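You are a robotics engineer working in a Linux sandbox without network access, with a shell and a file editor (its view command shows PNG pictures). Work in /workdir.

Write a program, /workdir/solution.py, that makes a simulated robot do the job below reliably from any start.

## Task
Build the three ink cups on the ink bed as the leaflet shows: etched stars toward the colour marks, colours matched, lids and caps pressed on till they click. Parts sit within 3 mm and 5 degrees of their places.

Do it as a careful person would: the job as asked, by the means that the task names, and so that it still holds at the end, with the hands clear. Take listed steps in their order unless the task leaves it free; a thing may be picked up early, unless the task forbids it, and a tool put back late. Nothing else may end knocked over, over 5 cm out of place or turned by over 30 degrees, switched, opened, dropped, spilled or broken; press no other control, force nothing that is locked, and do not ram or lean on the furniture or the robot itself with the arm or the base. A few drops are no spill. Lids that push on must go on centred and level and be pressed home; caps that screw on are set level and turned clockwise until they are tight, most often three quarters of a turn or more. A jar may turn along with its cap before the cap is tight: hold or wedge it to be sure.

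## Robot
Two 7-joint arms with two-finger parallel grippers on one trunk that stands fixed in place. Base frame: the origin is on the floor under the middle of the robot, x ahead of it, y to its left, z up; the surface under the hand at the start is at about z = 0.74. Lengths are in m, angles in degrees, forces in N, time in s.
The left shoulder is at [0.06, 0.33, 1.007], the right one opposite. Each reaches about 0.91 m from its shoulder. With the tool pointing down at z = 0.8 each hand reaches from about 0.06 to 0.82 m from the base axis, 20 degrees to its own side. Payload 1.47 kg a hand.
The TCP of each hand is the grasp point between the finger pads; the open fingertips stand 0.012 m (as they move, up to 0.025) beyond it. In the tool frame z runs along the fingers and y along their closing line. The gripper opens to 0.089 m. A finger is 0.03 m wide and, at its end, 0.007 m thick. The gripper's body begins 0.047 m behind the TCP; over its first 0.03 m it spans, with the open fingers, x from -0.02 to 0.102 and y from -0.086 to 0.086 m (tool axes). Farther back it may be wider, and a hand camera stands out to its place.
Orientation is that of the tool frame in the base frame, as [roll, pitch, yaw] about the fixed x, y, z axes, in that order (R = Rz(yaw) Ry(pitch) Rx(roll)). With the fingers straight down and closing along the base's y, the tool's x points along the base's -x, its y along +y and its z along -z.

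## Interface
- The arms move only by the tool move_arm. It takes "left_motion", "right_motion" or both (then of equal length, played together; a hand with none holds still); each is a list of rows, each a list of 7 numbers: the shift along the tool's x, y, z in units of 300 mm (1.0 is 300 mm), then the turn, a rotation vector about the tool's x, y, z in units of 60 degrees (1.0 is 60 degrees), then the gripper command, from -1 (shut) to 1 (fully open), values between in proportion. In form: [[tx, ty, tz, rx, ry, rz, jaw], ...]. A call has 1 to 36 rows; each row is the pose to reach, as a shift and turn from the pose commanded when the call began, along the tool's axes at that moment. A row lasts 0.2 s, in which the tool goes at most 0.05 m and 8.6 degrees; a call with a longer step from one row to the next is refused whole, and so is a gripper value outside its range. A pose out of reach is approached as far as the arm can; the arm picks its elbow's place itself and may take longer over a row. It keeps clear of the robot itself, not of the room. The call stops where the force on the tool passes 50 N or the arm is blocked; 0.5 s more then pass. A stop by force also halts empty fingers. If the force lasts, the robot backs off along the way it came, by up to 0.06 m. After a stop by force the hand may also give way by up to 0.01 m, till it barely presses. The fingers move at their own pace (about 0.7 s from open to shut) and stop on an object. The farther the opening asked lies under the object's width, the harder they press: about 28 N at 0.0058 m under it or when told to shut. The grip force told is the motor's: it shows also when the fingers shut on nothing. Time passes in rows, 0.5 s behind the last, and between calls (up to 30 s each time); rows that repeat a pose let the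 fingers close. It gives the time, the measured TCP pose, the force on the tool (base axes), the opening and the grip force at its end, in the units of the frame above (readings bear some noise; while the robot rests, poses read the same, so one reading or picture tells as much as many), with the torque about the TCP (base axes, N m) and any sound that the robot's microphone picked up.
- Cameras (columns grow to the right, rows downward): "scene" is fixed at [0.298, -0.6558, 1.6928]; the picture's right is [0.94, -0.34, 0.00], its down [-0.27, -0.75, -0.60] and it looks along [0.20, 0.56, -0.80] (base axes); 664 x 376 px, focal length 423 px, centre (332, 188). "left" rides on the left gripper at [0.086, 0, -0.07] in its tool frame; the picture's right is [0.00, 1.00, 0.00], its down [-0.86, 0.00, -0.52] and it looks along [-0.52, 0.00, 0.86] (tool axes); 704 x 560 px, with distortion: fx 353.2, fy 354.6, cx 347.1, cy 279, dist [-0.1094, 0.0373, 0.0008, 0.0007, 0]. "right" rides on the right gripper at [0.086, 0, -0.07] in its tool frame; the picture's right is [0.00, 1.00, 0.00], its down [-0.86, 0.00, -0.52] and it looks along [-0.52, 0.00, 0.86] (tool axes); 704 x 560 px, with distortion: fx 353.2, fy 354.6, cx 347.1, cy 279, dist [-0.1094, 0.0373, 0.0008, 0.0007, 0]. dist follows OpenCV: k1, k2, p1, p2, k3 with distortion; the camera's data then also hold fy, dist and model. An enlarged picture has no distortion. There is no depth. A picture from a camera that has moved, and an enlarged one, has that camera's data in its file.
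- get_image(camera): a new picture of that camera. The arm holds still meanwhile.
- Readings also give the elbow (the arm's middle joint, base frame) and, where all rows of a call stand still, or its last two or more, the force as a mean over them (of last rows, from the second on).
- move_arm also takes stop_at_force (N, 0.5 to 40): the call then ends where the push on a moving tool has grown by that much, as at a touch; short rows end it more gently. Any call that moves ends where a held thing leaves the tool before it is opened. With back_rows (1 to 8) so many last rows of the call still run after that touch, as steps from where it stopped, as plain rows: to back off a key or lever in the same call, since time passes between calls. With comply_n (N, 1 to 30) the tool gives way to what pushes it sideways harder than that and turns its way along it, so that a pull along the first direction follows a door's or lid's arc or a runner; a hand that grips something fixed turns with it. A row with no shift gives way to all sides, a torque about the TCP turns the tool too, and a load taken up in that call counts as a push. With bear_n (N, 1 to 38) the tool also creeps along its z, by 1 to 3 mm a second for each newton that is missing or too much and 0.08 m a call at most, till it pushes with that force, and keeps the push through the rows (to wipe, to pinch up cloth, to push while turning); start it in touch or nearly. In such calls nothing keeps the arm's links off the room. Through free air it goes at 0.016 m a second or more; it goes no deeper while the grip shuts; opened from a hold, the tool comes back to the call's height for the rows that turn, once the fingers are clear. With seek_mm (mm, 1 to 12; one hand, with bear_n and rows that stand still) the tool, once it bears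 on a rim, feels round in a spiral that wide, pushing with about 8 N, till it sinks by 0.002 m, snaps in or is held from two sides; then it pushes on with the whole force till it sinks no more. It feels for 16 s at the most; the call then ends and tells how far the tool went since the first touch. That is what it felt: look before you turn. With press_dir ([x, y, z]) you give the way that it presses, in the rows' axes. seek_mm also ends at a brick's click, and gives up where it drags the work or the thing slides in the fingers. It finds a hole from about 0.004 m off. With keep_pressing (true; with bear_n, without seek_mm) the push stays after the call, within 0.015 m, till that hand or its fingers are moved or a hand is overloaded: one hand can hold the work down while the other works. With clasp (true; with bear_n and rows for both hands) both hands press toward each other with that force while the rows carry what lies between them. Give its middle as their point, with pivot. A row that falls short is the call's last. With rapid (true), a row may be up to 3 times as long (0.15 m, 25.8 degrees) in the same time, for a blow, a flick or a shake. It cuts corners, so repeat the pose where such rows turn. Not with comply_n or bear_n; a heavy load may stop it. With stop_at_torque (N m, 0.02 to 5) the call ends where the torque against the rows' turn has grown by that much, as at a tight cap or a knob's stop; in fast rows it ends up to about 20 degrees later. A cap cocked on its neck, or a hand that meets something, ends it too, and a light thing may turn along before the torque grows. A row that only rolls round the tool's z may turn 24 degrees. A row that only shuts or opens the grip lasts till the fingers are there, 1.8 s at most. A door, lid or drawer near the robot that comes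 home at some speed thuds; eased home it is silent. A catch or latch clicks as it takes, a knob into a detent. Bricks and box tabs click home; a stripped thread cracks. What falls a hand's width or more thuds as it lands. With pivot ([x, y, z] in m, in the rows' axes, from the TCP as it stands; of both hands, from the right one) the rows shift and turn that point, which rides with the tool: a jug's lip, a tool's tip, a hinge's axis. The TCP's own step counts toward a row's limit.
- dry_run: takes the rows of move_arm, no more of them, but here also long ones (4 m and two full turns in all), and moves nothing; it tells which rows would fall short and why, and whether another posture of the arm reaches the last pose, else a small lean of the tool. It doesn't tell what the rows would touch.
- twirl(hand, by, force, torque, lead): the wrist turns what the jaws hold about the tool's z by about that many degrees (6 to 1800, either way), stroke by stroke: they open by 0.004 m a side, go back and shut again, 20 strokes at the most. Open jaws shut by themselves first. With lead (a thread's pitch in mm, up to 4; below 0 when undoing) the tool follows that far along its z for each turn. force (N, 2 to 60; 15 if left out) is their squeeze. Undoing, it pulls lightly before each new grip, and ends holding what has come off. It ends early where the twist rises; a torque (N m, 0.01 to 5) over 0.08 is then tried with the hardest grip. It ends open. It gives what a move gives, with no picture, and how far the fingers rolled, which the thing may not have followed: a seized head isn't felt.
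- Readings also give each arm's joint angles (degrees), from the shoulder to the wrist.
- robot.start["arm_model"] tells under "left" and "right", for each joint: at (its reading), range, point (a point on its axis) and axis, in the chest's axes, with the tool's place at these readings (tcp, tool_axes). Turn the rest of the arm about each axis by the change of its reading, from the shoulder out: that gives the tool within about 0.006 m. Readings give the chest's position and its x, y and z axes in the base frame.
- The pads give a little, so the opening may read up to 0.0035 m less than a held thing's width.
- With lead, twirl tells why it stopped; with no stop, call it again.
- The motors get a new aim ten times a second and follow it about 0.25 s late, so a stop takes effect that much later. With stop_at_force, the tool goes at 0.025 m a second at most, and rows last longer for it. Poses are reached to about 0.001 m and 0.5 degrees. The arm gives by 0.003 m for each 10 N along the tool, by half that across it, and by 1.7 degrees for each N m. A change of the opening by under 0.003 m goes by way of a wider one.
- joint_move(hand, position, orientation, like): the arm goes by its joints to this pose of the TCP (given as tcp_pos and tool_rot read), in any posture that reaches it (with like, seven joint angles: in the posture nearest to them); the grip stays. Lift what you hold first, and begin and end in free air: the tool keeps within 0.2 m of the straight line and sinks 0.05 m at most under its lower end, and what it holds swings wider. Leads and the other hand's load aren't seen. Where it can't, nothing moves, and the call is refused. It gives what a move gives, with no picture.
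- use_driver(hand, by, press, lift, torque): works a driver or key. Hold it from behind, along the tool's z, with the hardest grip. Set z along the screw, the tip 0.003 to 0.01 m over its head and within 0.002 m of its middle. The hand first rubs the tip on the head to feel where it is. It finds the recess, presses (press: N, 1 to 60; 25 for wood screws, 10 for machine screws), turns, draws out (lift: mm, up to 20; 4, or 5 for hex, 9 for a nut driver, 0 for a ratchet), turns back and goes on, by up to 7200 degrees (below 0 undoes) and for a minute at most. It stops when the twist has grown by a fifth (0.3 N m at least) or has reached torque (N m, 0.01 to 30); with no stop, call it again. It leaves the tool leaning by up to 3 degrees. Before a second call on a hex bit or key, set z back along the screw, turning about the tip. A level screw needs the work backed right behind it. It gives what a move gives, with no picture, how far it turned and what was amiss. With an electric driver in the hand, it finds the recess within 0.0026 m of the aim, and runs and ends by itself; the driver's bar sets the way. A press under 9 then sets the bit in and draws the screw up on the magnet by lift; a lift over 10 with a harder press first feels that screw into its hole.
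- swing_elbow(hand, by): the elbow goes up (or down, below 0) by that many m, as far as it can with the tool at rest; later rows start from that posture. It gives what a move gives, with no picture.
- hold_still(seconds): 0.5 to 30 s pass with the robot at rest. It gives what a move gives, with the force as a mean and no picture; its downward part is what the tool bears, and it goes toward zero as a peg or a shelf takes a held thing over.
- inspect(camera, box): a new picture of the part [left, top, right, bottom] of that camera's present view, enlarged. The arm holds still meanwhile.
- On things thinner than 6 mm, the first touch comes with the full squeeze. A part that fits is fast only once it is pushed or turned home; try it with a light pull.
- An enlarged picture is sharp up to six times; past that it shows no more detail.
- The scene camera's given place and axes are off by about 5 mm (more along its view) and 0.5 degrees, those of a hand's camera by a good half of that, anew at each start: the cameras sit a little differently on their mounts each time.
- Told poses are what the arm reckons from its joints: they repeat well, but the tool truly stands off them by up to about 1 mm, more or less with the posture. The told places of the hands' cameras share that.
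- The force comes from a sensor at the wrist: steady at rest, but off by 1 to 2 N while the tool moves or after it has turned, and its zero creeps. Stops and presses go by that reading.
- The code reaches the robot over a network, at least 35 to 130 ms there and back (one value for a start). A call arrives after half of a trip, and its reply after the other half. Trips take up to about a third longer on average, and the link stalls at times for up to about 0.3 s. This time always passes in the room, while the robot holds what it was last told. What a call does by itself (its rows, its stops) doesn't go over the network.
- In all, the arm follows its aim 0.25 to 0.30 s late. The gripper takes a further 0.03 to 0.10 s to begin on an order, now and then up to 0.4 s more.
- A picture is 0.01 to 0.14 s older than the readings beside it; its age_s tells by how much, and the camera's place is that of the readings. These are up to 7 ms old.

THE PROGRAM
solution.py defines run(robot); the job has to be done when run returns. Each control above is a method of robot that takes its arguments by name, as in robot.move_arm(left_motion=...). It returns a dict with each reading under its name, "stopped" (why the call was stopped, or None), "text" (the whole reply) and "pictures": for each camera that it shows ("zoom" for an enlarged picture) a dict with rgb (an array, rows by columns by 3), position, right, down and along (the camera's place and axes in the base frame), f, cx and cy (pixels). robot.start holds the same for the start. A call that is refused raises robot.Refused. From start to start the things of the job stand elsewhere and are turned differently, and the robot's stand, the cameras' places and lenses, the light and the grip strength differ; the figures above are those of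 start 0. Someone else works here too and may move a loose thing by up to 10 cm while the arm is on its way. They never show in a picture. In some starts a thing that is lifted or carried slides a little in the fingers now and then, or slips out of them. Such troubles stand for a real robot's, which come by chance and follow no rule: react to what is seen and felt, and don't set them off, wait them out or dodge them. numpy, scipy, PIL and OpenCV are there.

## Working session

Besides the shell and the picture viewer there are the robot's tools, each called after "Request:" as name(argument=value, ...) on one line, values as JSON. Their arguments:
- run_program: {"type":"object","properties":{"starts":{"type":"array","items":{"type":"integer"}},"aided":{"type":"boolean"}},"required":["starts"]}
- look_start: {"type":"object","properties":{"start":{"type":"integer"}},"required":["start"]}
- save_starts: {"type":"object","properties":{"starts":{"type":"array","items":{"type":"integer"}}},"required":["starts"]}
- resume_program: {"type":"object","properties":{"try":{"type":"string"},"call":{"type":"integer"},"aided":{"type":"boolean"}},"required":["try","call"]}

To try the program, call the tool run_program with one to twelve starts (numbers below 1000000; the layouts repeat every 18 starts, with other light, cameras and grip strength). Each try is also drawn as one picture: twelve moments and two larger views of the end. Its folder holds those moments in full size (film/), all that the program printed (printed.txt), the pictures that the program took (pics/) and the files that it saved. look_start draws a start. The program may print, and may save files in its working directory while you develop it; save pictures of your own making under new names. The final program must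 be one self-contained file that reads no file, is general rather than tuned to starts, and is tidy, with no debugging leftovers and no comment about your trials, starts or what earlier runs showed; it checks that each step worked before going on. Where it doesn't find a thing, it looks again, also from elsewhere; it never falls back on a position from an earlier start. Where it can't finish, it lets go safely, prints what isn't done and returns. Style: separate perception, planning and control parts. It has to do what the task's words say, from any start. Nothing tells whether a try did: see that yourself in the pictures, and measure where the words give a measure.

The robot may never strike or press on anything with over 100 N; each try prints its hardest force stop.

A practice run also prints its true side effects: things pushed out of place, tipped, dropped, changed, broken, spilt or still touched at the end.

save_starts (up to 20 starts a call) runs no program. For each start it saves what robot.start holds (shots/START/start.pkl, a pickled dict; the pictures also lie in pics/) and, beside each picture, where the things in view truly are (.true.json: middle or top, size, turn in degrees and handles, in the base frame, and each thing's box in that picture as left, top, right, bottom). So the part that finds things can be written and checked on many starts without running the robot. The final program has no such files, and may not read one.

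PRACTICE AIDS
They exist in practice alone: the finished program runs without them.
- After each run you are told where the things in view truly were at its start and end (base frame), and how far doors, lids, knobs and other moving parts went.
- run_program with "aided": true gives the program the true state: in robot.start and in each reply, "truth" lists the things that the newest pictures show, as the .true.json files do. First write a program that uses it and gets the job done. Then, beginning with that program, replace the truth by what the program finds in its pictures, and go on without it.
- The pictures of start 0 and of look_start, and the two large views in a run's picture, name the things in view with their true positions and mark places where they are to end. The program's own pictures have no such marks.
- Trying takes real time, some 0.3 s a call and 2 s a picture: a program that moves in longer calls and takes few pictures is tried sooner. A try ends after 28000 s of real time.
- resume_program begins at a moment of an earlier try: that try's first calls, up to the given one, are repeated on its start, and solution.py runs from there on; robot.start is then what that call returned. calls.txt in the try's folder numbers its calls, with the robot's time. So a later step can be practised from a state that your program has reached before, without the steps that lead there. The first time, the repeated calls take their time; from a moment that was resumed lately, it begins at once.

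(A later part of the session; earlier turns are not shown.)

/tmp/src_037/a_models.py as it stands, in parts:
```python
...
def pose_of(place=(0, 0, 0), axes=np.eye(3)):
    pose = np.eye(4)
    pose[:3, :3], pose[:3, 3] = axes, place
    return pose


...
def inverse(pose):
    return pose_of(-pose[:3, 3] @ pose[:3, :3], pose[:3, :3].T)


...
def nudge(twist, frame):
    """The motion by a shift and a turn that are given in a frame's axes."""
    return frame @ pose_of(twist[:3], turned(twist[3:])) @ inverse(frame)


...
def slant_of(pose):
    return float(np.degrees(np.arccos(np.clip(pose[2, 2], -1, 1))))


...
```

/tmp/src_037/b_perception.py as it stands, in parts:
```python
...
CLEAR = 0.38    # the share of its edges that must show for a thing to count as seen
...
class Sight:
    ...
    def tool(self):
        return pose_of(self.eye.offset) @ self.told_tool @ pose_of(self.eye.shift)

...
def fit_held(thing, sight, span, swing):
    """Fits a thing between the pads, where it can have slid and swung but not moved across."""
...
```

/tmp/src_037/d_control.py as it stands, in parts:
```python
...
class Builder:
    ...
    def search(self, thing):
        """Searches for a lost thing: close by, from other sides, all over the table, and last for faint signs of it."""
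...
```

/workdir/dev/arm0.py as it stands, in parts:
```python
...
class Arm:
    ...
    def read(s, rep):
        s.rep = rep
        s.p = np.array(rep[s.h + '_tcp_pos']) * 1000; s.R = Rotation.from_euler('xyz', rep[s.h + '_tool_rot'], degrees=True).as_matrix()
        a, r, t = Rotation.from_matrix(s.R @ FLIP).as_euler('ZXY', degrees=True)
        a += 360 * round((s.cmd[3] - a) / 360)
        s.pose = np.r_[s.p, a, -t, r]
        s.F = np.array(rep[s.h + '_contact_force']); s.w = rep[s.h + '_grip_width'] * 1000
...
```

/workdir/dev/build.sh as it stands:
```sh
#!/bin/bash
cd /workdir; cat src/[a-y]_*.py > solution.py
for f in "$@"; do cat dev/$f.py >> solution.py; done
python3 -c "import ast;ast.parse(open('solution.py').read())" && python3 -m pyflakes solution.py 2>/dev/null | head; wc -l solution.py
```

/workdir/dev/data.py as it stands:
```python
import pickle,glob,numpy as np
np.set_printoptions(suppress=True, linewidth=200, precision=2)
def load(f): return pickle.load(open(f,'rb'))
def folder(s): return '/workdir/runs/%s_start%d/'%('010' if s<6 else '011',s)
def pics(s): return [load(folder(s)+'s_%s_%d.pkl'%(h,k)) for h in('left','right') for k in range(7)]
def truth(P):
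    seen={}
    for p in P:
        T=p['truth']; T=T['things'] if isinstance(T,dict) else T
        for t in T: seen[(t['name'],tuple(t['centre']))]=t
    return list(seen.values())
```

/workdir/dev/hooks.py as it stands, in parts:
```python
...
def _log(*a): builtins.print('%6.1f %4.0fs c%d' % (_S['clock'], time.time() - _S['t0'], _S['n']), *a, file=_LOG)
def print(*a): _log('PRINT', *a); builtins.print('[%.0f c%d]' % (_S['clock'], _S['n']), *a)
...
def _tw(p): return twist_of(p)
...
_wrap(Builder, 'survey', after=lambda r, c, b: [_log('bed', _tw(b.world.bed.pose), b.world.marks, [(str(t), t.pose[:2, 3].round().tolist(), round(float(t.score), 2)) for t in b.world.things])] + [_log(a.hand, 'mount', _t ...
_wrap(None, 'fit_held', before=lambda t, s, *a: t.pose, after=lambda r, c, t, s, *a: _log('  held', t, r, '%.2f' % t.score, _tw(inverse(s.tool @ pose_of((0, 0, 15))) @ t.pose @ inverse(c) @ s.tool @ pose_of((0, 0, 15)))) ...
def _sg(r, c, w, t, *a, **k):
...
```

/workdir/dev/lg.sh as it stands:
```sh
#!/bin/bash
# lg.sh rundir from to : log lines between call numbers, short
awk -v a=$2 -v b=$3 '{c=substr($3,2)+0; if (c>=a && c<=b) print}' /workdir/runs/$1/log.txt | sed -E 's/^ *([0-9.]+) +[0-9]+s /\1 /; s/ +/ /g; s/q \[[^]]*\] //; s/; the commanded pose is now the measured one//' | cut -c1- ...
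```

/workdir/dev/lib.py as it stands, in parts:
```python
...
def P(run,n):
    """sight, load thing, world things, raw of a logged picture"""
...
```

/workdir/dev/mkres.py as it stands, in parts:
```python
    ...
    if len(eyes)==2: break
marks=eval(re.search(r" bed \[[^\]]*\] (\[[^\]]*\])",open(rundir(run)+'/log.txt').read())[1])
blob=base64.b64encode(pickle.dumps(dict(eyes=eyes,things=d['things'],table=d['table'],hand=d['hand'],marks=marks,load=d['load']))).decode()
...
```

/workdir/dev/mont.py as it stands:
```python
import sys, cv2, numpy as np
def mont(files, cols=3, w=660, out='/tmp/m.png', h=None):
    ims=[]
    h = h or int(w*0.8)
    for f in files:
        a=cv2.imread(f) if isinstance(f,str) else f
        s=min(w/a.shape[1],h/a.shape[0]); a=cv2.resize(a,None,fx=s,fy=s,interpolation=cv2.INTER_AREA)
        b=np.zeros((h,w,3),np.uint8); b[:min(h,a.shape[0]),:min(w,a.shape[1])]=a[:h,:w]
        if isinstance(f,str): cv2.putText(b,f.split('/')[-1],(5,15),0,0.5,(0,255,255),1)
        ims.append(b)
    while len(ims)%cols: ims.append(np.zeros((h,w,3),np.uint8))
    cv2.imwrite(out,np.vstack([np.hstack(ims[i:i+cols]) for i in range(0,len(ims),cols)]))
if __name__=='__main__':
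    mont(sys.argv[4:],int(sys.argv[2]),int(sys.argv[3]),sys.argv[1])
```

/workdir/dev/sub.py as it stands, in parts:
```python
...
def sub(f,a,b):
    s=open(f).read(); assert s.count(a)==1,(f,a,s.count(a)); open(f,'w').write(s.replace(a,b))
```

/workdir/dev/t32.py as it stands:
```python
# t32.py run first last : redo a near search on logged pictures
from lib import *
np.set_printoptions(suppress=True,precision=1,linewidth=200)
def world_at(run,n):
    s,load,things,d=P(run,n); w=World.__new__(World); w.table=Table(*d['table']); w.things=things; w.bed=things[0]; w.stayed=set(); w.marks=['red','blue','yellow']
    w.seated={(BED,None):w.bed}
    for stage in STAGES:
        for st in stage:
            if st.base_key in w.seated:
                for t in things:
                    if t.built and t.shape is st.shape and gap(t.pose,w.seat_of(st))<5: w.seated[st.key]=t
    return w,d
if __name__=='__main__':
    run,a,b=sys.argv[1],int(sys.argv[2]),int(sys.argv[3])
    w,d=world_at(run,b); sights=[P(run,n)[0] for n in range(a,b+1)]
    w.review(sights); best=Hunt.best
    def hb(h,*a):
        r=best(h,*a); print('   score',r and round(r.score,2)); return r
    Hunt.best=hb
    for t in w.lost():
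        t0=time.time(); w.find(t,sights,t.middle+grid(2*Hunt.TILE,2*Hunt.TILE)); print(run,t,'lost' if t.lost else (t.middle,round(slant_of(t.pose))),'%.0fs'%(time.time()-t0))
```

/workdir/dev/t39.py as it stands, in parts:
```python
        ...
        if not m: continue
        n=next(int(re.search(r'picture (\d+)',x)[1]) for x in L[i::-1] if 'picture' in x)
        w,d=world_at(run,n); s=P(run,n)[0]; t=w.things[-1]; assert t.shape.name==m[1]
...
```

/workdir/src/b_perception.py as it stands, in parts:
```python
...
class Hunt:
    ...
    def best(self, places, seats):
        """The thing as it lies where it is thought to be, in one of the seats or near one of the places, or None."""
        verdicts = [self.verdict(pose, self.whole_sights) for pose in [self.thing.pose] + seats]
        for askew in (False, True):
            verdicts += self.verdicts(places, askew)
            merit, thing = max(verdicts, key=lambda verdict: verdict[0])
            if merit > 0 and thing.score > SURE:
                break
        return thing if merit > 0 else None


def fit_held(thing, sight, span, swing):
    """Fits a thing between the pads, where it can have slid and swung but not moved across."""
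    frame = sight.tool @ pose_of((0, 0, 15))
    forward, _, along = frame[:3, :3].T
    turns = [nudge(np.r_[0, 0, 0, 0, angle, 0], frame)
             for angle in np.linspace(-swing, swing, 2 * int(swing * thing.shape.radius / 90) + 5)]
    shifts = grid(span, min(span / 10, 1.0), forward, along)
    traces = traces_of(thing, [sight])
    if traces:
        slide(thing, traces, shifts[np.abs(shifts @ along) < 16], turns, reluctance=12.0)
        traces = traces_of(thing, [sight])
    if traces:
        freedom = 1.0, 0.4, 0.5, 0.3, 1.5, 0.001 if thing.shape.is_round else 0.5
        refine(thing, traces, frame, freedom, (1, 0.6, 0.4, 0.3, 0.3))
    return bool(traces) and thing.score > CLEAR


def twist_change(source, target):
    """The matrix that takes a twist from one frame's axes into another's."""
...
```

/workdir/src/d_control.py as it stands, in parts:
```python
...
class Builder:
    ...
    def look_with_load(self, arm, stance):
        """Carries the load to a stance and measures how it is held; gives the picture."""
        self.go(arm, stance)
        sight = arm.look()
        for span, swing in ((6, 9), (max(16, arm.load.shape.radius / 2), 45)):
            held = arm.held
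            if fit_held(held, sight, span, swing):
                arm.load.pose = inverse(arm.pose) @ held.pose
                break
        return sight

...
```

```bash
cd /workdir/dev; cat > t51.py <<'E'
from lib import *
import re,collections
res=collections.defaultdict(list)
for run in sorted(glob.glob('/workdir/runs/037_*'))+['/workdir/runs/031_start26','/workdir/runs/033_start106']:
    L=open(run+'/log.txt').read().split('\n')
    for i,l in enumerate(L):
        m=re.search(r'picture (\d+)',l)
        if m and i+1<len(L) and ' held ' in L[i+1]:
            n=int(m.group(1))
            try: s,load,things,d=P(run,n)
            except Exception as e: continue
            fr=s.tool@pose_of((0,0,15)); out=[]
            for pre in (-60,60):
                h=replace(load,pose=nudge(np.r_[0,0,0,0,pre,0],fr)@load.pose,score=0); r=fit_held(h,s,max(16,h.shape.radius/2),30)
                out.append((r,h.score,slant_of(h.pose)-slant_of(load.pose)))
            res[load.shape.name].append(max(o[1] for o in out))
            if ' False ' in L[i+1]: print(run[-12:],n,load.shape.name,[(a,round(b,2),round(c)) for a,b,c in out])
for k,v in res.items(): print(k,len(v),np.percentile(v,[50,90,100]).round(2),(np.array(v)>CLEAR).sum())
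print(CLEAR)
E
OMP_NUM_THREADS=1 python3 t51.py; cat res.py mkres.py
```

```text
037_start117 61 barrel [(np.False_, np.float64(0.27), 60), (np.False_, np.float64(0.16), 60)]
037_start121 41 barrel [(np.True_, np.float64(0.61), 61), (np.False_, np.float64(0.28), 30)]
037_start121 42 barrel [(np.True_, np.float64(0.65), 69), (np.False_, np.float64(0.22), 29)]
037_start121 43 barrel [(np.True_, np.float64(0.65), 67), (np.False_, np.float64(0.22), 32)]
037_start121 44 barrel [(np.True_, np.float64(0.66), 69), (np.False_, np.float64(0.16), 45)]
037_start121 45 barrel [(np.True_, np.float64(0.6), 70), (np.False_, np.float64(0.23), 35)]
/031_start26 29 core [(False, 0, 60), (np.False_, np.float64(0.06), 59)]
033_start106 58 core [(np.False_, np.float64(0.21), 60), (np.False_, np.float64(0.36), 56)]
plate 43 [0.38 0.46 0.58] 21
frame 13 [0.53 0.71 0.82] 10
ring 42 [0.33 0.43 0.44] 10
barrel 48 [0.22 0.44 0.66] 5
core 42 [0.21 0.27 0.36] 0
lid 44 [0.28 0.34 0.38] 0
cap 48 [0.4  0.57 0.65] 26
0.38


import base64
def _restore(b):
    d = pickle.loads(base64.b64decode('gASV4hUAAAAAAAB9lCiMBGV5ZXOUfZQojAVyaWdodJR9lCiMCnRvbGRfbW91bnSUjBZudW1weS5fY29yZS5tdWx0aWFycmF5lIwMX3JlY29uc3RydWN0lJOUjAVudW1weZSMB25kYXJyYXmUk5RLAIWUQwFilIeUUpQoSwFLBEsEhpRoCYwFZHR5cGWUk5SMAmY4lImIh5RSlChLA4wBPJROTk5K/////0r/////SwB0lGKJQ4CI4WRkzG43vwPDwfJcZuu/rhYQtLuH4L9o+Jpk0ExVQBGFXVb9/+8/ot9AwqcoUr8xyLqAP8JSPwAIkM+xQ6q/AC5rJEFxWb92gip4uYfgv3++3X9bZus/0MzMzMxMUcAAAAAAAAAAAAAAAAAAAAAAAAAAAAAAAAAAAAAAAADwP5R0lGKMBW1vdW50lGgIaAtLAIWUaA2HlFKUKEsBSwRLBIaUaBWJQ4BqR47APG43vz4Wr/JcZuu/qTkytLuH4L9gWsPZKBZVQI7xaFb9/+8/qfYfmG8oUr+G3v/rJ8JSPwCOsBE4V+w/XrE78A9xWb+c41h4uYfgv5IvzX9bZus/iDCZb1b/UcAAAAAAAAAAAAAAAAAAAAAAAAAAAAAAAAAAAAAAAADwP5R0lGKMBm9mZnNldJRoCGgLSwCFlGgNh5RSlChLAUsDhZRoFYlDGOaHxZHGKZi/H+RD0D+Q3z80L8vPuUzXv5R0lGKMBXNoaWZ0lGgIaAtLAIWUaA2HlFKUKEsBSwOFlGgViUMY1USsjJLl/r+TPqn/YEyvP7WP53R2+ec/lHSUYowGc3dpdmVslGgIaAtLAIWUaA2HlFKUKEsBSwRLBIaUaBWJQ4BdrTjB/P/vP+QorPA7lhY/avJYjePJXD8AAAAAAAAAAMLqmIYIAxa/aOPFW/7/7z8ufgQrBnRUvwAAAAAAAAAACDKekVXKXL9KZ8urZXNUP7gW4SD7/+8/AAAAAAAAAAAAAAAAAAAAAAAAAAAAAAAAAAAAAAAAAAAAAAAAAADwP5R0lGKMBHRpbnSUaAhoC0sAhZRoDYeUUpQoSwFLAoWUaBKMAmY0lImIh5RSlChLA2gWTk5OSv////9K/////0sAdJRiiUMIQFPGvYACZz2UdJRijApicmlnaHRuZXNzlGgGjAZzY2FsYXKUk5RoEowCZjSUiYiHlFKUKEsDaBZOTk5K/////0r/////SwB0lGJDBKzEB0OUhpRSlHWMBGxlZnSUfZQojAp0b2xkX21vdW50lGgIaAtLAIWUaA2HlFKUKEsBSwRLBIaUaBKMAmY4lImIh5RSlChLA2g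WTk5OSv////9K/////0sAdJRiiUOAkWPkvZmqAz+SA5lMrWfrvzBd2j2OheC/sJ2x12xmVUBu5qQM/v/vP93x7eV1A0a/470TG5JyUz8AtMWSDDnRv8oXhPZ6Vla/yhvwU42F4L9R3mqTq2frPxCkYZmT+VDAAAAAAAAAAAAAAAAAAAAAAAAAAAAAAAAAAAAAAAAA8D+UdJRijAVtb3VudJRoCGgLSwCFlGgNh5RSlChLAUsESwSGlGhUiUOAOAmdpKywAz+cS25MrWfrvy/FID6OheC/2BiaLQZFVUDvlbAM/v/vPxRqMyXcAka/QZ4ds3ByUz8AcNkKq0PCP25Dhqk2Vla/G8VDVI2F4L9PWUaTq2frPwBYfWlaoVDAAAAAAAAAAAAAAAAAAAAAAAAAAAAAAAAAAAAAAAAA8D+UdJRijAZvZmZzZXSUaAhoC0sAhZRoDYeUUpQoSwFLA4WUaFSJQxgAAAAAAAAAAAAAAAAAAAAAAAAAAAAAAACUdJRijAVzaGlmdJRoCGgLSwCFlGgNh5RSlChLAUsDhZRoVIlDGAAAAAAAAAAAAAAAAAAAAAAAAAAAAAAAAJR0lGKMBnN3aXZlbJRoCGgLSwCFlGgNh5RSlChLAUsESwSGlGhUiUOAAAAAAAAA8D8AAAAAAAAAAAAAAAAAAAAAAAAAAAAAAAAAAAAAAAAAAAAAAAAAAPA/AAAAAAAAAAAAAAAAAAAAAAAAAAAAAAAAAAAAAAAAAAAAAAAAAADwPwAAAAAAAAAAAAAAAAAAAAAAAAAAAAAAAAAAAAAAAAAAAAAAAAAA8D+UdJRijAR0aW50lGgIaAtLAIWUaA2HlFKUKEsBSwKFlGgSjAJmNJSJiIeUUpQoSwNoFk5OTkr/////Sv////9LAHSUYolDCGDNBL5A55U9lHSUYowKYnJpZ2h0bmVzc5RoQ2hGQwRrZe9ClIaUUpR1dYwGdGhpbmdzlF2UKCiMA2JlZJRoCGgLSwCFlGgNh5RSlChLAUsESwSGlGgSjAJmOJSJiIeUUpQoSwNoFk5OTkr/////Sv////9LAHSUYolDgPsHlnH+/+8/C6Zu5DXuU7/4WJZChnERP1lzo3eUV4RA8LlqmDjuUz9Uq2Ny/v/vP/QfWxEb0gO/2aPXLOBI6D9VcdFWb24RvyUlfF333AM/tYJt/v//7z9OcuJXkJWHQAAAAAAAAAAAAAAAAAAAAAAAAAAAAAAAAAAAAAAAAPA/lHSUYk6IiXSUKIwDbGlklGgIaAtLAIWUaA2HlFKUKEsBSwRLBIaUaIyJQ4AAAAAAAADwPxSjDfV0fLW9/FCtMwfRIb5W8qg3mYJ6QISMquNzfLU9AAAAAAAA8D+hcFWRbbA+vn052OcX3GnAxHeyMwfRIT45sVSRbbA+PgAAAAAAAPA/QaUYt5MVh0AAAAAAAAAAAAAAAAAAAAAAAAAAAAAAAAAAAAAAAADwP5R0lGKMA3JlZJSJiXSUKIwDY2FwlGgIaAtLAIWUaA2HlFKUKEsBSwRLBIaUaIyJQ4AAAAAAAADwPzhz/J0bqJK9/z7QQmZrOD4oXinudpeBQAqq+kMSqJI9AAAAAAAA8D/Uxbs6V4I4Pla8FvvuzXTAT7HQQmZrOL7uU7s6V4I4vgAAAAAAAPA/ZLSEZZIVh0AAAAAAAAAAAAAAAAAAAAAAAAAAAAAAAAAAAAAAAADwP5R0lGJOiYl0lCiMBHJpbmeUaAhoC0sAhZRoDYeUUpQoSwFLBEsEhpRojIlDgAAAAAAAAPA/bXoHUhDbjL2R3NOt6cNGvqy8bXHfJ3tAS6ybaGTbjD0AAAAAAADwPyEFXSW0jE0+MjTzwC2pdED7cdOt6cNGPj9XXSW0jE2+////////7z9ahjbBjRWHQAAAAAAAAAAAAAAAAAAAAAAAAAAAAAAAAAAAAAAAAPA/lHSUYk6JiXSUKGiaaAhoC0sAhZRoDYeUUpQoSwFLBEsEhpRojIlDgP///////+8/bW5y9Uomgj2Dwj8GWs9SPr0+527/kYRA/wkwOBwmgr0AAAAAAADwP6YldtTm4DO+JoI/WFwWeMDJzT8GWs9SvvR6ddTm4DM+////////7z8VecoFkxWHQAAAAAAAAAAAAAAAAAAAAAAAAAAAAAAAAAAAAAAAAPA/lHSUYk6JiXSUKGiaaAhoC0sAhZRoDYeUUpQoSwFLBEsEhpRojIlDgAAAAAAAAPA/T5w6/q23gb30dUvCnUVOPnMTTMUj6IBAnVA96+m3gT0AAAAAAADwP57dHH5frD++1lt3I30yeMDiUkvCnUVOvrRjHX5frD8+////////7z9wMFHFkRWHQAAAAAAAAAAAAAAAAAAAAAAAAAAAAAAAAAAAAAAAAPA/lHSUYk6JiXS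UKIwEY29yZZRoCGgLSwCFlGgNh5RSlChLAUsESwSGlGiMiUOAAAAAAAAA8D+aiK4NIYaTvWirM19akTG+kJYfhkuCh0CWlJEjF4aTPQAAAAAAAPA/X6IknjYPQr5dgqdiGRp/wLRbNF9akTE+f3cknjYPQj4AAAAAAADwP0Vw9qyQFYdAAAAAAAAAAAAAAAAAAAAAAAAAAAAAAAAAAAAAAAAA8D+UdJRiTomJdJQojAVmcmFtZZRoCGgLSwCFlGgNh5RSlChLAUsESwSGlGiMiUOACTdM+zJ57z/bLQMLAiDHv1FaATz75ns+SPrB9kqaiEAwJgMLAiDHP7c0TPsyee8/IVbTjg/lmj6vZqti52pTwIYJ9ph9cIe+0GznOCUxmb7+/P/////vP1EGfTmZFYdAAAAAAAAAAAAAAAAAAAAAAAAAAAAAAAAAAAAAAAAA8D+UdJRiTomJdJQoaKJoCGgLSwCFlGgNh5RSlChLAUsESwSGlGiMiUOAAAAAAAAA8D99LfGXLr3jPeEa4pLapUO+K/TuSliZh0B5zeL/ML3jvfz//////+8/TII2rmFZX75EUS58DVJlQA9uu5LapUM+npE8rmFZXz78///////vP1hrT0mKFYdAAAAAAAAAAAAAAAAAAAAAAAAAAAAAAAAAAAAAAAAA8D+UdJRiTomJdJQojAVwbGF0ZZRoCGgLSwCFlGgNh5RSlChLAUsESwSGlGiMiUOATt9J8PsR7b/oM7KLksDav4NtsTPCGYk+MhZVQVsPfUCaMrKLksDaP/PfSfD7Ee2/t1ez5GmVgb4xB/Ne9mNkQBqpXNIOJ44+sTlviTDtZb4W///////vP4PqyICOFYdAAAAAAAAAAAAAAAAAAAAAAAAAAAAAAAAAAAAAAAAA8D+UdJRiTomJdJQoaKJoCGgLSwCFlGgNh5RSlChLAUsESwSGlGiMiUOA/f//////7z8qubHqvYmkvbGyEtxzIli+rtRzIi+Jg0BcfIadT4mkPfv//////+8/LP6AsPNHYr6nUzVdBj18QCMqFNxzIlg+QoKAsPNHYj74///////vP0q8K4OSFYdAAAAAAAAAAAAAAAAAAAAAAAAAAAAAAAAAAAAAAAAA8D+UdJRiTomJdJQoaLhoCGgLSwCFlGgNh5RSlChLAUsESwSGlGiMiUOAAAAAAAAA8D8Vqyrxr4KuvXzuEbRSekC+utfOe7E6gkAlOC+hrIKuPQAAAAAAAPA/o8b1piO7Kb4tjRVouGx9wJ5QErRSekA+JdnxpiO7KT4AAAAAAADwPxcSbeORFYdAAAAAAAAAAAAAAAAAAAAAAAAAAAAAAAAAAAAAAAAA8D+UdJRiTomJdJQojAZiYXJyZWyUaAhoC0sAhZRoDYeUUpQoSwFLBEsEhpRojIlDgPz//////+8/WfQ/Dq+mAT4GAo5qQildvpsEq1XLwYRAf393z7WmAb7I///////vP3UkrAI5pn2+eEVg77g3c0DoVYhpQildPkk6vAI5pn0+xf//////7z8lILuTjhWHQAAAAAAAAAAAAAAAAAAAAAAAAAAAAAAAAAAAAAAAAPA/lHSUYowEYmx1ZZSJiXSUKIwHbGVhZmxldJRoCGgLSwCFlGgNh5RSlChLAUsESwSGlGiMiUOAqybQoPXr7z8iuoiBTOWxP9luWPA5jY2+KKx0wrISjEA6t4iBTOWxv38n0KD16+8/d5BYz0wRbT5CheKhMp4wwPFC7ejD/I0+rxTMiLS7ZL4a///////vPxT0j4+SFYdAAAAAAAAAAAAAAAAAAAAAAAAAAAAAAAAAAAAAAAAA8D+UdJRiTomJdJQoaOVoCGgLSwCFlGgNh5RSlChLAUsESwSGlGiMiUOA/v//////7z+LvL2WIwECvkELmQAMtFK+I4umiP+CfECjlLATJAECPv7//////+8/0ItUP+W4Sj5nCw9T2xh/QFf5egAMtFI+WruoP+W4Sr79///////vPwVHeQGQFYdAAAAAAAAAAAAAAAAAAAAAAAAAAAAAAAAAAAAAAAAA8D+UdJRijAZ5ZWxsb3eUiYl0lCho5WgIaAtLAIWUaA2HlFKUKEsBSwRLBIaUaIyJQ4D3///////vP630/AhmgPA9Xibsu86IZ749nB5baeSBQAnap5d8gPC9xf//////7z8+vHq84at+vpLFi87sx3FAKuKsu86IZz4c34a84at+Prz//////+8/rKjuXo0Vh0AAAAAAAAAAAAAAAAAAAAAAAAAAAAAAAAAAAAAAAADwP5R0lGJomImJdJQoaM9oCGgLSwCFlGgNh5RSlChLAUsESwSGlGiMiUOAkdWzwZEv6L+GlBf4E/Tkv+poQ1SYPwa+PotBKQb6h0CGlBf4E/TkP5H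Vs8GRL+i/eavzTIR4Rz7SB0wkOW1+QCI6RZZka0C+dUIrBDDUQD4AAAAAAADwP9BG0viQFYdAAAAAAAAAAAAAAAAAAAAAAAAAAAAAAAAAAAAAAAAA8D+UdJRiTomJdJQoaJFoCGgLSwCFlGgNh5RSlChLAUsESwSGlGiMiUOA+f//////7z8mzE+onRfevaSzu1bq9GK+3Weqn5D3iEC6BcvGlhfePf///////+8/IIZd4hY7R74c6U6Ci312wLRuvlbq9GI+8t454hY7Rz75///////vP4duJKmTFYdAAAAAAAAAAAAAAAAAAAAAAAAAAAAAAAAAAAAAAAAA8D+UdJRiaPyJiXSUKGjPaAhoC0sAhZRoDYeUUpQoSwFLBEsEhpRojIlDgP7uRwdNm+8/tItFcQ0CxL9I8R3n3mOJvk+6tqgq0otAzotFcQ0CxD+f70cHTZvvP1e0wAKKy0e+qtKGL4UPcUDvz5DBe0+JPswQfALE/1O+Xv//////7z/LuovEjRWHQAAAAAAAAAAAAAAAAAAAAAAAAAAAAAAAAAAAAAAAAPA/lHSUYk6JiXSUKGiRaAhoC0sAhZRoDYeUUpQoSwFLBEsEhpRojIlDgOL//////+8/IvEACYiBo70fbWMORgt2vub3B4MIj4FA9o0V2Ox7oz2+///////vP+UmsbzCRoC+dpTefg1uZ8BvqmQORgt2PnW7sLzCRoA+oP//////7z9jUIZbnhWHQAAAAAAAAAAAAAAAAAAAAAAAAAAAAAAAAAAAAAAAAPA/lHSUYmjsiYl0lChouGgIaAtLAIWUaA2HlFKUKEsBSwRLBIaUaIyJQ4AAAAAAAADwP7UKxtpEF5+9bGn9PecjRb4XN1z2o4aHQHt/QUBtF589AAAAAAAA8D8nffnm85JOPi4QaaWb03HAxnv8PecjRT55Ifrm85JOvv///////+8/zlpZB5MVh0AAAAAAAAAAAAAAAAAAAAAAAAAAAAAAAAAAAAAAAADwP5R0lGJOiYl0lGWMBXRhYmxllGhDaBKMAmY4lImIh5RSlChLA2gWTk5OSv////9K/////0sAdJRiQwhOcuJXkBWHQJSGlFKUaAhoC0sAhZRoDYeUUpQoSwFLBksChpRojIlDYJPZ5W6eWJBAjep7jCXLhcCT2eVunliQQHMVhHPa1IVATWaXu3kickBzFYRz2rSFQJrMLnfzxGtAcxWEc9o0gUCazC5380RsQI3qe4wlC4HATWaXu3kicUCN6nuMJcuFwJR0lGKGlIwEaGFuZJSMBXJpZ2h0lIwFbWFya3OUXZQojANyZWSUjARibHVllIwGeWVsbG93lGWMBGxvYWSUTnUu')); SH = {s.name: s for s in (BED, PLATE, FRAME, LEAFLET, RING, BARREL, CORE, LID, CAP)}
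    for h, e in d['eyes'].items(): b.arms[h].eye.__dict__.update(e)
    w = b.world = World.__new__(World); w.table = Table(*d['table']); w.things = [Thing(SH[t[0]], t[1], t[2], 1.0, t[3], t[4]) for t in d['things']]
    w.bed = w.things[0]; w.stayed = set(); w.marks = d['marks']; w.seated = {(BED, None): w.bed}
    for st in (st for stage in STAGES for st in stage):
        for t in w.things:
            if st.base_key in w.seated and t.built and t.shape is st.shape and gap(t.pose, w.seat_of(st)) < 5: w.seated[st.key] = t
    b.planner = Planner({h: a.reach for h, a in b.arms.items()}, w); arm = b.working = b.arms[d['hand']]; arm.opening = arm.width
    
Builder.survey = _restore
_run2 = run
def run(robot):
    robot.start = dict({'arm_model': {'left': {'point': [[0.06, 0.33, 0.0]]}, 'right': {'point': [[0.06, -0.33, 0.0]]}}}, **robot.start)
    robot.start['pictures'] = {h: robot.get_image(camera=h)['pictures'][h] for h in ('left', 'right')}
    _run2(robot)
# mkres.py run picture [extra python] : writes dev/res.py, a hook that restores the world as it was at a logged picture
from t32 import *
import re,base64
run,n=sys.argv[1],int(sys.argv[2])
w,d=world_at(run,n); eyes={}
for k in range(n,0,-1):
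    e=pickle.load(open('%s/p%03d.pkl'%(rundir(run),k),'rb')); eyes.setdefault(e['hand'],e['eye'])
    if len(eyes)==2: break
marks=eval(re.search(r" bed \[[^\]]*\] (\[[^\]]*\])",open(rundir(run)+'/log.txt').read())[1])
blob=base64.b64encode(pickle.dumps(dict(eyes=eyes,things=d['things'],table=d['table'],hand=d['hand'],marks=marks,load=d['load']))).decode()
open('/workdir/dev/res.py','w').write('''

import base64
def _restore(b):
    d = pickle.loads(base64.b64decode(%r)); SH = {s.name: s for s in (BED, PLATE, FRAME, LEAFLET, RING, BARREL, CORE, LID, CAP)}
    for h, e in d['eyes'].items(): b.arms[h].eye.__dict__.update(e)
    w = b.world = World.__new__(World); w.table = Table(*d['table']); w.things = [Thing(SH[t[0]], t[1], t[2], 1.0, t[3], t[4]) for t in d['things']]
    w.bed = w.things[0]; w.stayed = set(); w.marks = d['marks']; w.seated = {(BED, None): w.bed}
    for st in (st for stage in STAGES for st in stage):
        for t in w.things:
            if st.base_key in w.seated and t.built and t.shape is st.shape and gap(t.pose, w.seat_of(st)) < 5: w.seated[st.key] = t
    b.planner = Planner({h: a.reach for h, a in b.arms.items()}, w); arm = b.working = b.arms[d['hand']]; arm.opening = arm.width
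    %s
Builder.survey = _restore
_run2 = run
def run(robot):
    robot.start = dict({'arm_model': {'left': {'point': [[0.06, 0.33, 0.0]]}, 'right': {'point': [[0.06, -0.33, 0.0]]}}}, **robot.start)
    robot.start['pictures'] = {h: robot.get_image(camera=h)['pictures'][h] for h in ('left', 'right')}
    _run2(robot)
'''%(blob,sys.argv[3] if len(sys.argv)>3 else ''))
```

```bash
cd /workdir/dev; cat > e60.py <<'E'
from sub import *
sub(B,'''def fit_held(thing, sight, span, swing):
    """Fits a thing between the pads, where it can have slid and swung but not moved across."""
    frame = sight.tool @ pose_of((0, 0, 15))
    forward, _, along = frame[:3, :3].T
''','''def fit_held(thing, sight, swung, span, swing):
    """Fits a thing between the pads, where it can have slid and swung but not moved across; gives it as fitted."""
    frame = sight.tool @ pose_of((0, 0, 15))
    forward, _, along = frame[:3, :3].T
    thing = replace(thing, pose=nudge(np.r_[0, 0, 0, 0, swung, 0], frame) @ thing.pose, score=0.0)
''')
sub(B,'''    return bool(traces) and thing.score > CLEAR


def twist_change''','''    return thing


def held_pose(thing, sight):
    """The pose of a thing between the pads, tried ever farther from its last one."""
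    wide = max(16, thing.shape.radius / 2)
    for starts, span, swing in (([0], 6, 9), ([0], wide, 45), ([-60, 60], wide, 30)):
        seen = max((fit_held(thing, sight, swung, span, swing) for swung in starts), key=lambda seen: seen.score)
        if seen.score > CLEAR:
            return seen.pose
    return thing.pose


def twist_change''')
sub(D,'''        for span, swing in ((6, 9), (max(16, arm.load.shape.radius / 2), 45)):
            held = arm.held
            if fit_held(held, sight, span, swing):
                arm.load.pose = inverse(arm.pose) @ held.pose
                break
''','''        arm.load.pose = inverse(arm.pose) @ held_pose(arm.held, sight)
''')
sub(H,'''_log('  held', t, r, '%.2f' % t.score, _tw(inverse(s.tool @ pose_of((0, 0, 15))) @ t.pose @''','''_log('  held', t, r.score > CLEAR, '%.2f' % r.score, _tw(inverse(s.tool @ pose_of((0, 0, 15))) @ r.pose @''')
E
PYTHONPATH=. python3 e60.py; grep -n "class Thing" -A16 ../src/a_models.py; ./lg.sh 037_start121 156 168 200; grep -n "picture 4[01]" ../runs/037_start121/log.txt; sed -n 160,170p ../runs/037_start121/calls.txt | cut -c1-150
```

```text
321:class Thing:
322-    shape: Shape
323-    pose: np.ndarray
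324-    colour: str = None
325-    score: float = 1.0
326-    built: bool = False
327-    lost: bool = False
328-    fallen: bool = False
329-    clicked: bool = False
330-
331-    @property
332-    def middle(self):
333-        return carried(self.pose, self.shape.height / 2 * UP)
334-
335-    @property
336-    def corners(self):
337-        return carried(self.pose, self.shape.corners)
341.0 c156 l 3 {'bear_n': 7, 'seek_mm': 3} [668.5 88.8 792.6 -13.7 1.2 0.8] dev [-4. 3. -2.9] w49.1 F [ 1.1 -0.7 0.8] e1169 dt11.4 STOP ['the left tool went since the first touch: [-0.0037, 0.0029, -0
341.0 c156 INSERTED ring True off [-2.7 2.5 0.4 0.1 0.8 0.8] lean 0 (3.7, 0.4) dt 18.3
342.1 c157 l 1 [668.4 88.8 792.4 -13.7 1.2 0.8] dev [-0.1 0. -0.2] w62.4 F [0.1 0.2 0. ] e1169 dt1.1 
343.5 c158 l 4 [668.5 88.4 877.9 -13.7 1.2 0.8] dev [ 0.1 -0.4 0.5] w62.4 F [ 0. 0. -0.2] e1195 dt1.4 
343.5 c159 picture 39
343.5 c159 seen ring [669.7 87.8 765. ] 0.83 0.0 [-1.4 0.5]
343.5 c159 SITS ring True [-1.6 0.8 -0.9 1.4 -0.4 -0. ] score 0.87 2.0
343.5 c159 PLAN 0.0s
343.5 c159 take yellow barrel [757.8 444.2 739. ] left cost 1.7 pick [754.5 443.6 785.8 11.2 10. 0. ] put [667.2 -86.3 817.8 -33.7 10. -0. ] the barrel of the right cup slant 0 -> 0 w50
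346.8 c160 l 12 [754.3 443.2 870.5 11.3 9.8 0. ] dev [-0.3 -0.4 -0.3] w62.4 F [ 0.1 0. -0.3] e1175 dt3.3 
346.8 c161 picture 40
346.8 c161 seen yellow barrel [757.8 444.2 739. ] 0.67 -0.0 [ 0.5 -0.2]
348.5 c162 l 4 [755.9 443.6 818.2 11.2 9.9 0. ] dev [ 0.8 0.2 -0.1] w62.4 F [ 0. -0.1 -0.4] e1158 dt1.7 
351.3 c163 l 11 {'stop_at_force': 4.0} [754.8 443.5 784.6 11.2 9.9 0. ] dev [-0.3 0.1 -0.7] w62.4 F [0. 0.2 0.1] e1146 dt2.8 
352.9 c164 l 1 [754.7 443.7 784.7 11.2 9.9 0. ] dev [-0.4 0.3 -0.6] w49.9 F [0.1 0.2 0. ] e1146 dt1.6 
361.4 c165 l 30 [658. -79.9 902.1 -33.8 10. 0.1] dev [-0.4 0.5 -0.7] w49.1 F [-0.2 -0.1 -1. ] e1156 dt8.5 err [12.8 -1. 6.3] tilt 61
361.4 c166 picture 41
361.4 c166 held yellow barrel False 0.18 [-1.8 -0.1 3. 0. -0.3 0. ]
361.4 c166 held yellow barrel False 0.32 [ -0.9 0. 5. 0. -20. -0. ]
361.4 c166 seat [-0.3 -0.4 -0. -0. -0. -0.1]
361.4 c166 insert [666.7 -86.6 817.3 -33.7 10. -0. ]
363.6 c167 l 6 [666.4 -87. 836.1 -33.8 10.1 0.1] dev [-0.2 -0.4 0.9] w49.1 F [ 0.1 -0.6 1.1] e1127 dt2.2 err [14. -0.3 5.3] tilt 65
365.0 c168 l 3 {'stop_at_force': 4.0} [666.9 -87.1 833.9 -33.8 10.1 0.1] dev [ 0.3 -0.5 7.2] w49.1 F [ 1. -0.5 0.6] e1125 dt1.4 STOP err [15.1 -0.9 4.1] tilt 71
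365.0 c168 INSERTED barrel False off [ 0.3 -0.5 16.7 -0. 0.1 0.1] lean 10 dt 3.6
233: 346.8  602s c161     picture 40
239: 361.4  626s c166     picture 41
160 346.8 s move_arm
161 346.9 s get_image
162 348.5 s move_arm
163 351.3 s move_arm
164 352.9 s move_arm
165 361.4 s move_arm
166 361.5 s get_image
167 363.6 s move_arm
168 365.0 s move_arm
169 366.9 s move_arm
170 367.0 s get_image
```

```bash
cd /workdir/dev; OMP_NUM_THREADS=1 python3 mkres.py 037_start121 40 "c = b.carry = b.planner.next_carry(stages_left(w.seated)); w.things.remove(c.thing); arm.load = replace(c.thing, pose=inverse(c.grip.hold)); arm.opening = 0.0; _log('CARRY', c.thing, c.hand)
    try: b.fit(arm, c)
    except Trouble as e: print(e)"; ./build.sh hooks res
```

```text
2459 solution.py
```

Request:
resume_program(try="037_start121", call=165, aided=true)

```text
start 121: the program ran to its end; ended at 781 s after 204 calls; force stops 0; side effects: none; picture: runs/038_start121/film.png
truly, at the start (base frame, m): etched plate middle [0.451, 0.377, 0.745], turned 164.0 degrees; etched plate middle [0.63, 0.329, 0.745], turned 109.0 degrees; etched plate middle [0.501, 0.142, 0.745], turned -86.0 degrees; cup frame middle [0.78, 0.018, 0.75], turned -97.0 degrees; doctor ring middle [0.653, 0.222, 0.746], turned 9.0 degrees; doctor ring middle [0.511, -0.038, 0.746], turned 177.0 degrees; doctor ring middle [0.566, 0.498, 0.746], turned -176.0 degrees; cup barrel middle [0.755, 0.225, 0.761], turned 166.0 degrees; cup barrel middle [0.774, 0.307, 0.761], turned 76.0 degrees; cup barrel middle [0.758, 0.445, 0.761], turned 35.0 degrees; magnet core middle [0.642, -0.284, 0.767], turned 82.0 degrees; magnet core middle [0.793, -0.3, 0.767], turned -68.0 degrees; magnet core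 middle [0.669, -0.378, 0.767], turned 173.0 degrees; cup lid middle [0.783, -0.408, 0.755], turned 68.0 degrees; cup lid middle [0.429, -0.043, 0.755], turned 42.0 degrees; cup lid middle [0.818, -0.212, 0.755], turned 98.0 degrees
truly, at the end (base frame, m): etched plate middle [0.65, 0.0, 0.761], turned -90.0 degrees; etched plate middle [0.65, 0.088, 0.761], turned -90.0 degrees; etched plate middle [0.65, -0.088, 0.761], turned -89.0 degrees; cup frame middle [0.673, 0.0, 0.777], turned -90.0 degrees; doctor ring middle [0.67, -0.001, 0.772], turned 84.0 degrees; doctor ring middle [0.67, -0.088, 0.772], turned 157.0 degrees; doctor ring middle [0.67, 0.088, 0.772], turned 154.0 degrees; cup barrel middle [0.67, 0.089, 0.793], turned 156.0 degrees; cup barrel middle [0.67, 0.0, 0.793], turned 62.0 degrees; cup barrel middle [0.67, -0.087, 0.793], turned 7.0 degrees; cup lid middle [0.67, 0.089, 0.824], turned 111.0 degrees; cup lid middle [0.67, 0.0, 0.824], turned 32.0 degrees; cup lid middle [0.67, -0.087, 0.824], turned 113.0 degrees; filler cap middle [0.67, 0.0, 0.841], turned -124.0 degrees; filler cap middle [0.67, -0.087, 0.841], turned -138.0 degrees; filler cap middle [0.67, 0.089, 0.841], turned -36.0 degrees
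[529 c79] Trying again: the core slipped out of the fingers.
[781 c202] All three ink cups are built.
```

```bash
cd /workdir/dev; ./lg.sh 038_start121 0 22 220
```

```text
0.0 c0 PLAN 0.1s
0.0 c0 CARRY yellow barrel left
363.0 c1 l 3 [658.2 -80.1 903.1 -33.8 10.1 0.1] dev [-0.2 0.3 0.3] w49.1 F [-0.2 0. -0.9] e1156 dt363.0 err [12.8 -1. 5.7] tilt 61
363.0 c2 picture 1
363.0 c2 held yellow barrel False 0.18 [-1.2 -0.1 2.4 0. -0.4 0. ]
363.0 c2 held yellow barrel False 0.34 [ 0.1 0. 4. 0. -19.9 -0. ]
363.0 c2 held yellow barrel True 0.57 [ -5.5 -0.1 11.8 0. -60.5 -0. ]
363.0 c2 held yellow barrel False 0.27 [-9.8 -0. -4. -0. 30. -0. ]
363.0 c2 seat [-0.5 -0.6 -0. -0. -0. -0. ]
363.0 c2 insert [649.3 -75.4 817.2 -33.7 70.5 -0. ]
366.8 c3 l 12 [649.3 -75.6 836. -34. 70.2 -0.2] dev [ 0. -0.2 0.7] w49.1 F [-0.7 0. -1.7] e1140 dt3.8 err [ 0.8 -0.6 -0.9] tilt 2
368.0 c4 l 3 {'stop_at_force': 4.0} [649.7 -76.1 826.9 -33.4 70.6 -0. ] dev [ 0.3 -0.7 0.1] w49.1 F [ 0. 0. -1.] e1131 dt1.2 err [ 0.9 0.2 -1.9] tilt 2
370.0 c5 l 5 {'stop_at_force': 4.0} [649.1 -75.8 817.5 -33.4 70.7 -0.1] dev [ 0. -1. 3.2] w49.1 F [ 0.3 -0.1 0.2] e1124 dt2.0 STOP err [ 0.9 -0.7 -1.2] tilt 2
370.0 c5 INSERTED barrel True off [-0.3 -0.4 0.2 0.4 0.2 -0.1] lean 70 (0.3, 0.3) dt 7.0
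371.1 c6 l 1 [649.1 -75.8 817.4 -33.5 70.7 -0.1] dev [-0.1 -0.8 -0.1] w62.9 F [0.2 0. 0.1] e1124 dt1.1 
372.5 c7 l 4 [649.4 -75.8 901.6 -33.4 70.6 -0.1] dev [ 0.3 0. -0.8] w62.9 F [-0.1 0. 0. ] e1184 dt1.4 
372.5 c8 picture 2
372.5 c8 seen yellow barrel [670. -88.2 771. ] 0.72 0.0 [-2.1 -0.1]
372.5 c8 SITS yellow barrel True [-1.7 -0.1 -1.6 0.6 -0.1 0. ] score 0.73 2.0
372.5 c8 PLAN 0.0s
372.5 c8 take blue barrel [773.3 305.9 739. ] left cost 1.1 pick [770. 306.1 785.8 -3.5 10. 0. ] put [666.8 1.2 817.8 -23.7 10. -0. ] the barrel of the middle cup slant 0 -> 0 w50
378.1 c9 l 19 [349.7 428.3 999.2 -0.1 10.2 -0.3] dev [-0.4 -0.8 -0.8] w62.9 F [0.7 0.3 0.8] e1247 dt5.6 
382.3 c10 SWING l True [ 350.1 429.1 1000. 0. 10. 0. ] dev [-0.5 -0. 0.3 -0. -0.2 -0.2] [ 69 -41 -58 126 142 -71 -154] dt4.2 
385.2 c11 SWING l True [679.7 309.2 940. -3.5 10. 0. ] dev [-0.1 1. 0.1 0.1 0. 0.1] [-20 -42 -1 149 4 64 -22] dt2.9 
387.8 c12 l 6 [770. 305.6 870.9 -3.4 10. 0.1] dev [-0. -0.6 0.1] w62.9 F [0.4 0. 0.3] e1170 dt2.6 
387.8 c13 picture 3
387.8 c13 seen blue barrel [773.3 305.9 739. ] 0.70 0.0 [0.3 0.1]
389.5 c14 l 4 [770.8 306.9 818.5 -3.4 10. 0.1] dev [ 0.5 0.6 -0. ] w62.9 F [0.4 0.1 0.3] e1154 dt1.7 
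392.3 c15 l 11 {'stop_at_force': 4.0} [770.5 306.4 785.6 -3.4 10. 0.1] dev [0.2 0.1 0.1] w62.9 F [0.1 0.1 0.1] e1142 dt2.8 
394.1 c16 l 1 [770.4 306.4 785.7 -3.4 10. 0.1] dev [0.1 0.1 0.2] w49.1 F [-0.1 0. 0.1] e1142 dt1.8 
400.5 c17 l 23 [657.1 5.8 904.2 -23.9 10. -0.3] dev [-0. 0.4 1.4] w49.1 F [ 0. -0.1 -1. ] e1208 dt6.4 err [ 0.3 -0.6 1.7] tilt 0
400.5 c18 picture 4
400.5 c18 held blue barrel True 0.69 [-0.7 0.1 3.1 -0. -0.5 -0. ]
400.5 c18 seat [-1.4 -1.5 -0. 0. -0. -0.1]
400.5 c18 insert [665.5 -0.3 821.1 -23.7 10.4 0. ]
402.8 c19 l 6 [665.6 -0.7 839.1 -23.9 10.3 -0.2] dev [ 0.1 -0.4 -0. ] w49.1 F [ 0.1 0.1 -1. ] e1183 dt2.3 err [ 0.5 0.1 -1.6] tilt 0
404.0 c20 l 3 {'stop_at_force': 4.0} [665.6 0.4 830.5 -23.9 10.3 -0.2] dev [ 0.1 0.7 -0.1] w49.1 F [ 0. 0. -1.] e1180 dt1.2 err [-0.4 -0.3 -1.2] tilt 0
405.4 c21 l 5 {'stop_at_force': 4.0} [665.5 -1. 826.6 -23.9 10.3 -0.2] dev [ 0.2 -0. 8.5] w49.1 F [0.3 0. 0.1] e1178 dt1.4 STOP err [ 0.5 -0.3 -1.1] tilt 0
407.6 c22 l 8 {'bear_n': 5} [665.2 -0.8 826.7 -23.9 10.3 0. ] dev [-0.2 -0.3 0.1] w49.1 F [-1.1 0.4 4.4] e1179 dt2.2 err [ 0.2 -0.1 -1. ] tilt 0
```

```bash
cd /workdir; rm -rf /tmp/src_038; cp -r src /tmp/src_038; dev/build.sh; awk 'length>120' solution.py; grep -n -i -E "truth|open\(|pickle|trial|debug|start [0-9]|earlier|TODO|print\(" solution.py; head -40 solution.py
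```

```text
2361 solution.py
1904:                earlier = path[max(np.abs(path - self.told).sum(1).argmin() - 2, 0)]
1905:                self.dropped = replace(self.load, pose=tool_pose(earlier + self.error(earlier)) @ self.load.pose)
2331:                    print(f'Trying again: {trouble}.')
2359:            print(f'Stopped: {reason}.')
2361:    print('Not done: ' + ', '.join(undone) + '.' if undone else 'All three ink cups are built.')
"""Builds the three ink cups on the ink bed, in the order of the leaflet.

The file has four parts: models of the things, the steps and the hand, perception,
planning and control. Lengths are in mm and angles in degrees throughout.
A thing's pose is a 4 x 4 matrix. A hand's pose is a "stance":
[x, y, z, azimuth, lean, roll], where the azimuth is the side on which the
hand's camera stands and a positive lean tips the fingers toward that side.
"""
from contextlib import suppress
from copy import copy
from dataclasses import dataclass, replace
from functools import cached_property, lru_cache
from itertools import product

import cv2
import numpy as np
from scipy.spatial import ConvexHull
from scipy.spatial.transform import Rotation

# ============================================================================
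# Geometry
# ============================================================================

UP = np.array([0.0, 0.0, 1.0])


def pose_of(place=(0, 0, 0), axes=np.eye(3)):
    pose = np.eye(4)
    pose[:3, :3], pose[:3, 3] = axes, place
    return pose


def turned(vector):
    """The rotation matrix of a rotation vector."""
    return Rotation.from_rotvec(vector, degrees=True).as_matrix()


def upright(x, y, z, yaw=0.0):
    return pose_of((x, y, z), turned(yaw * UP))
```

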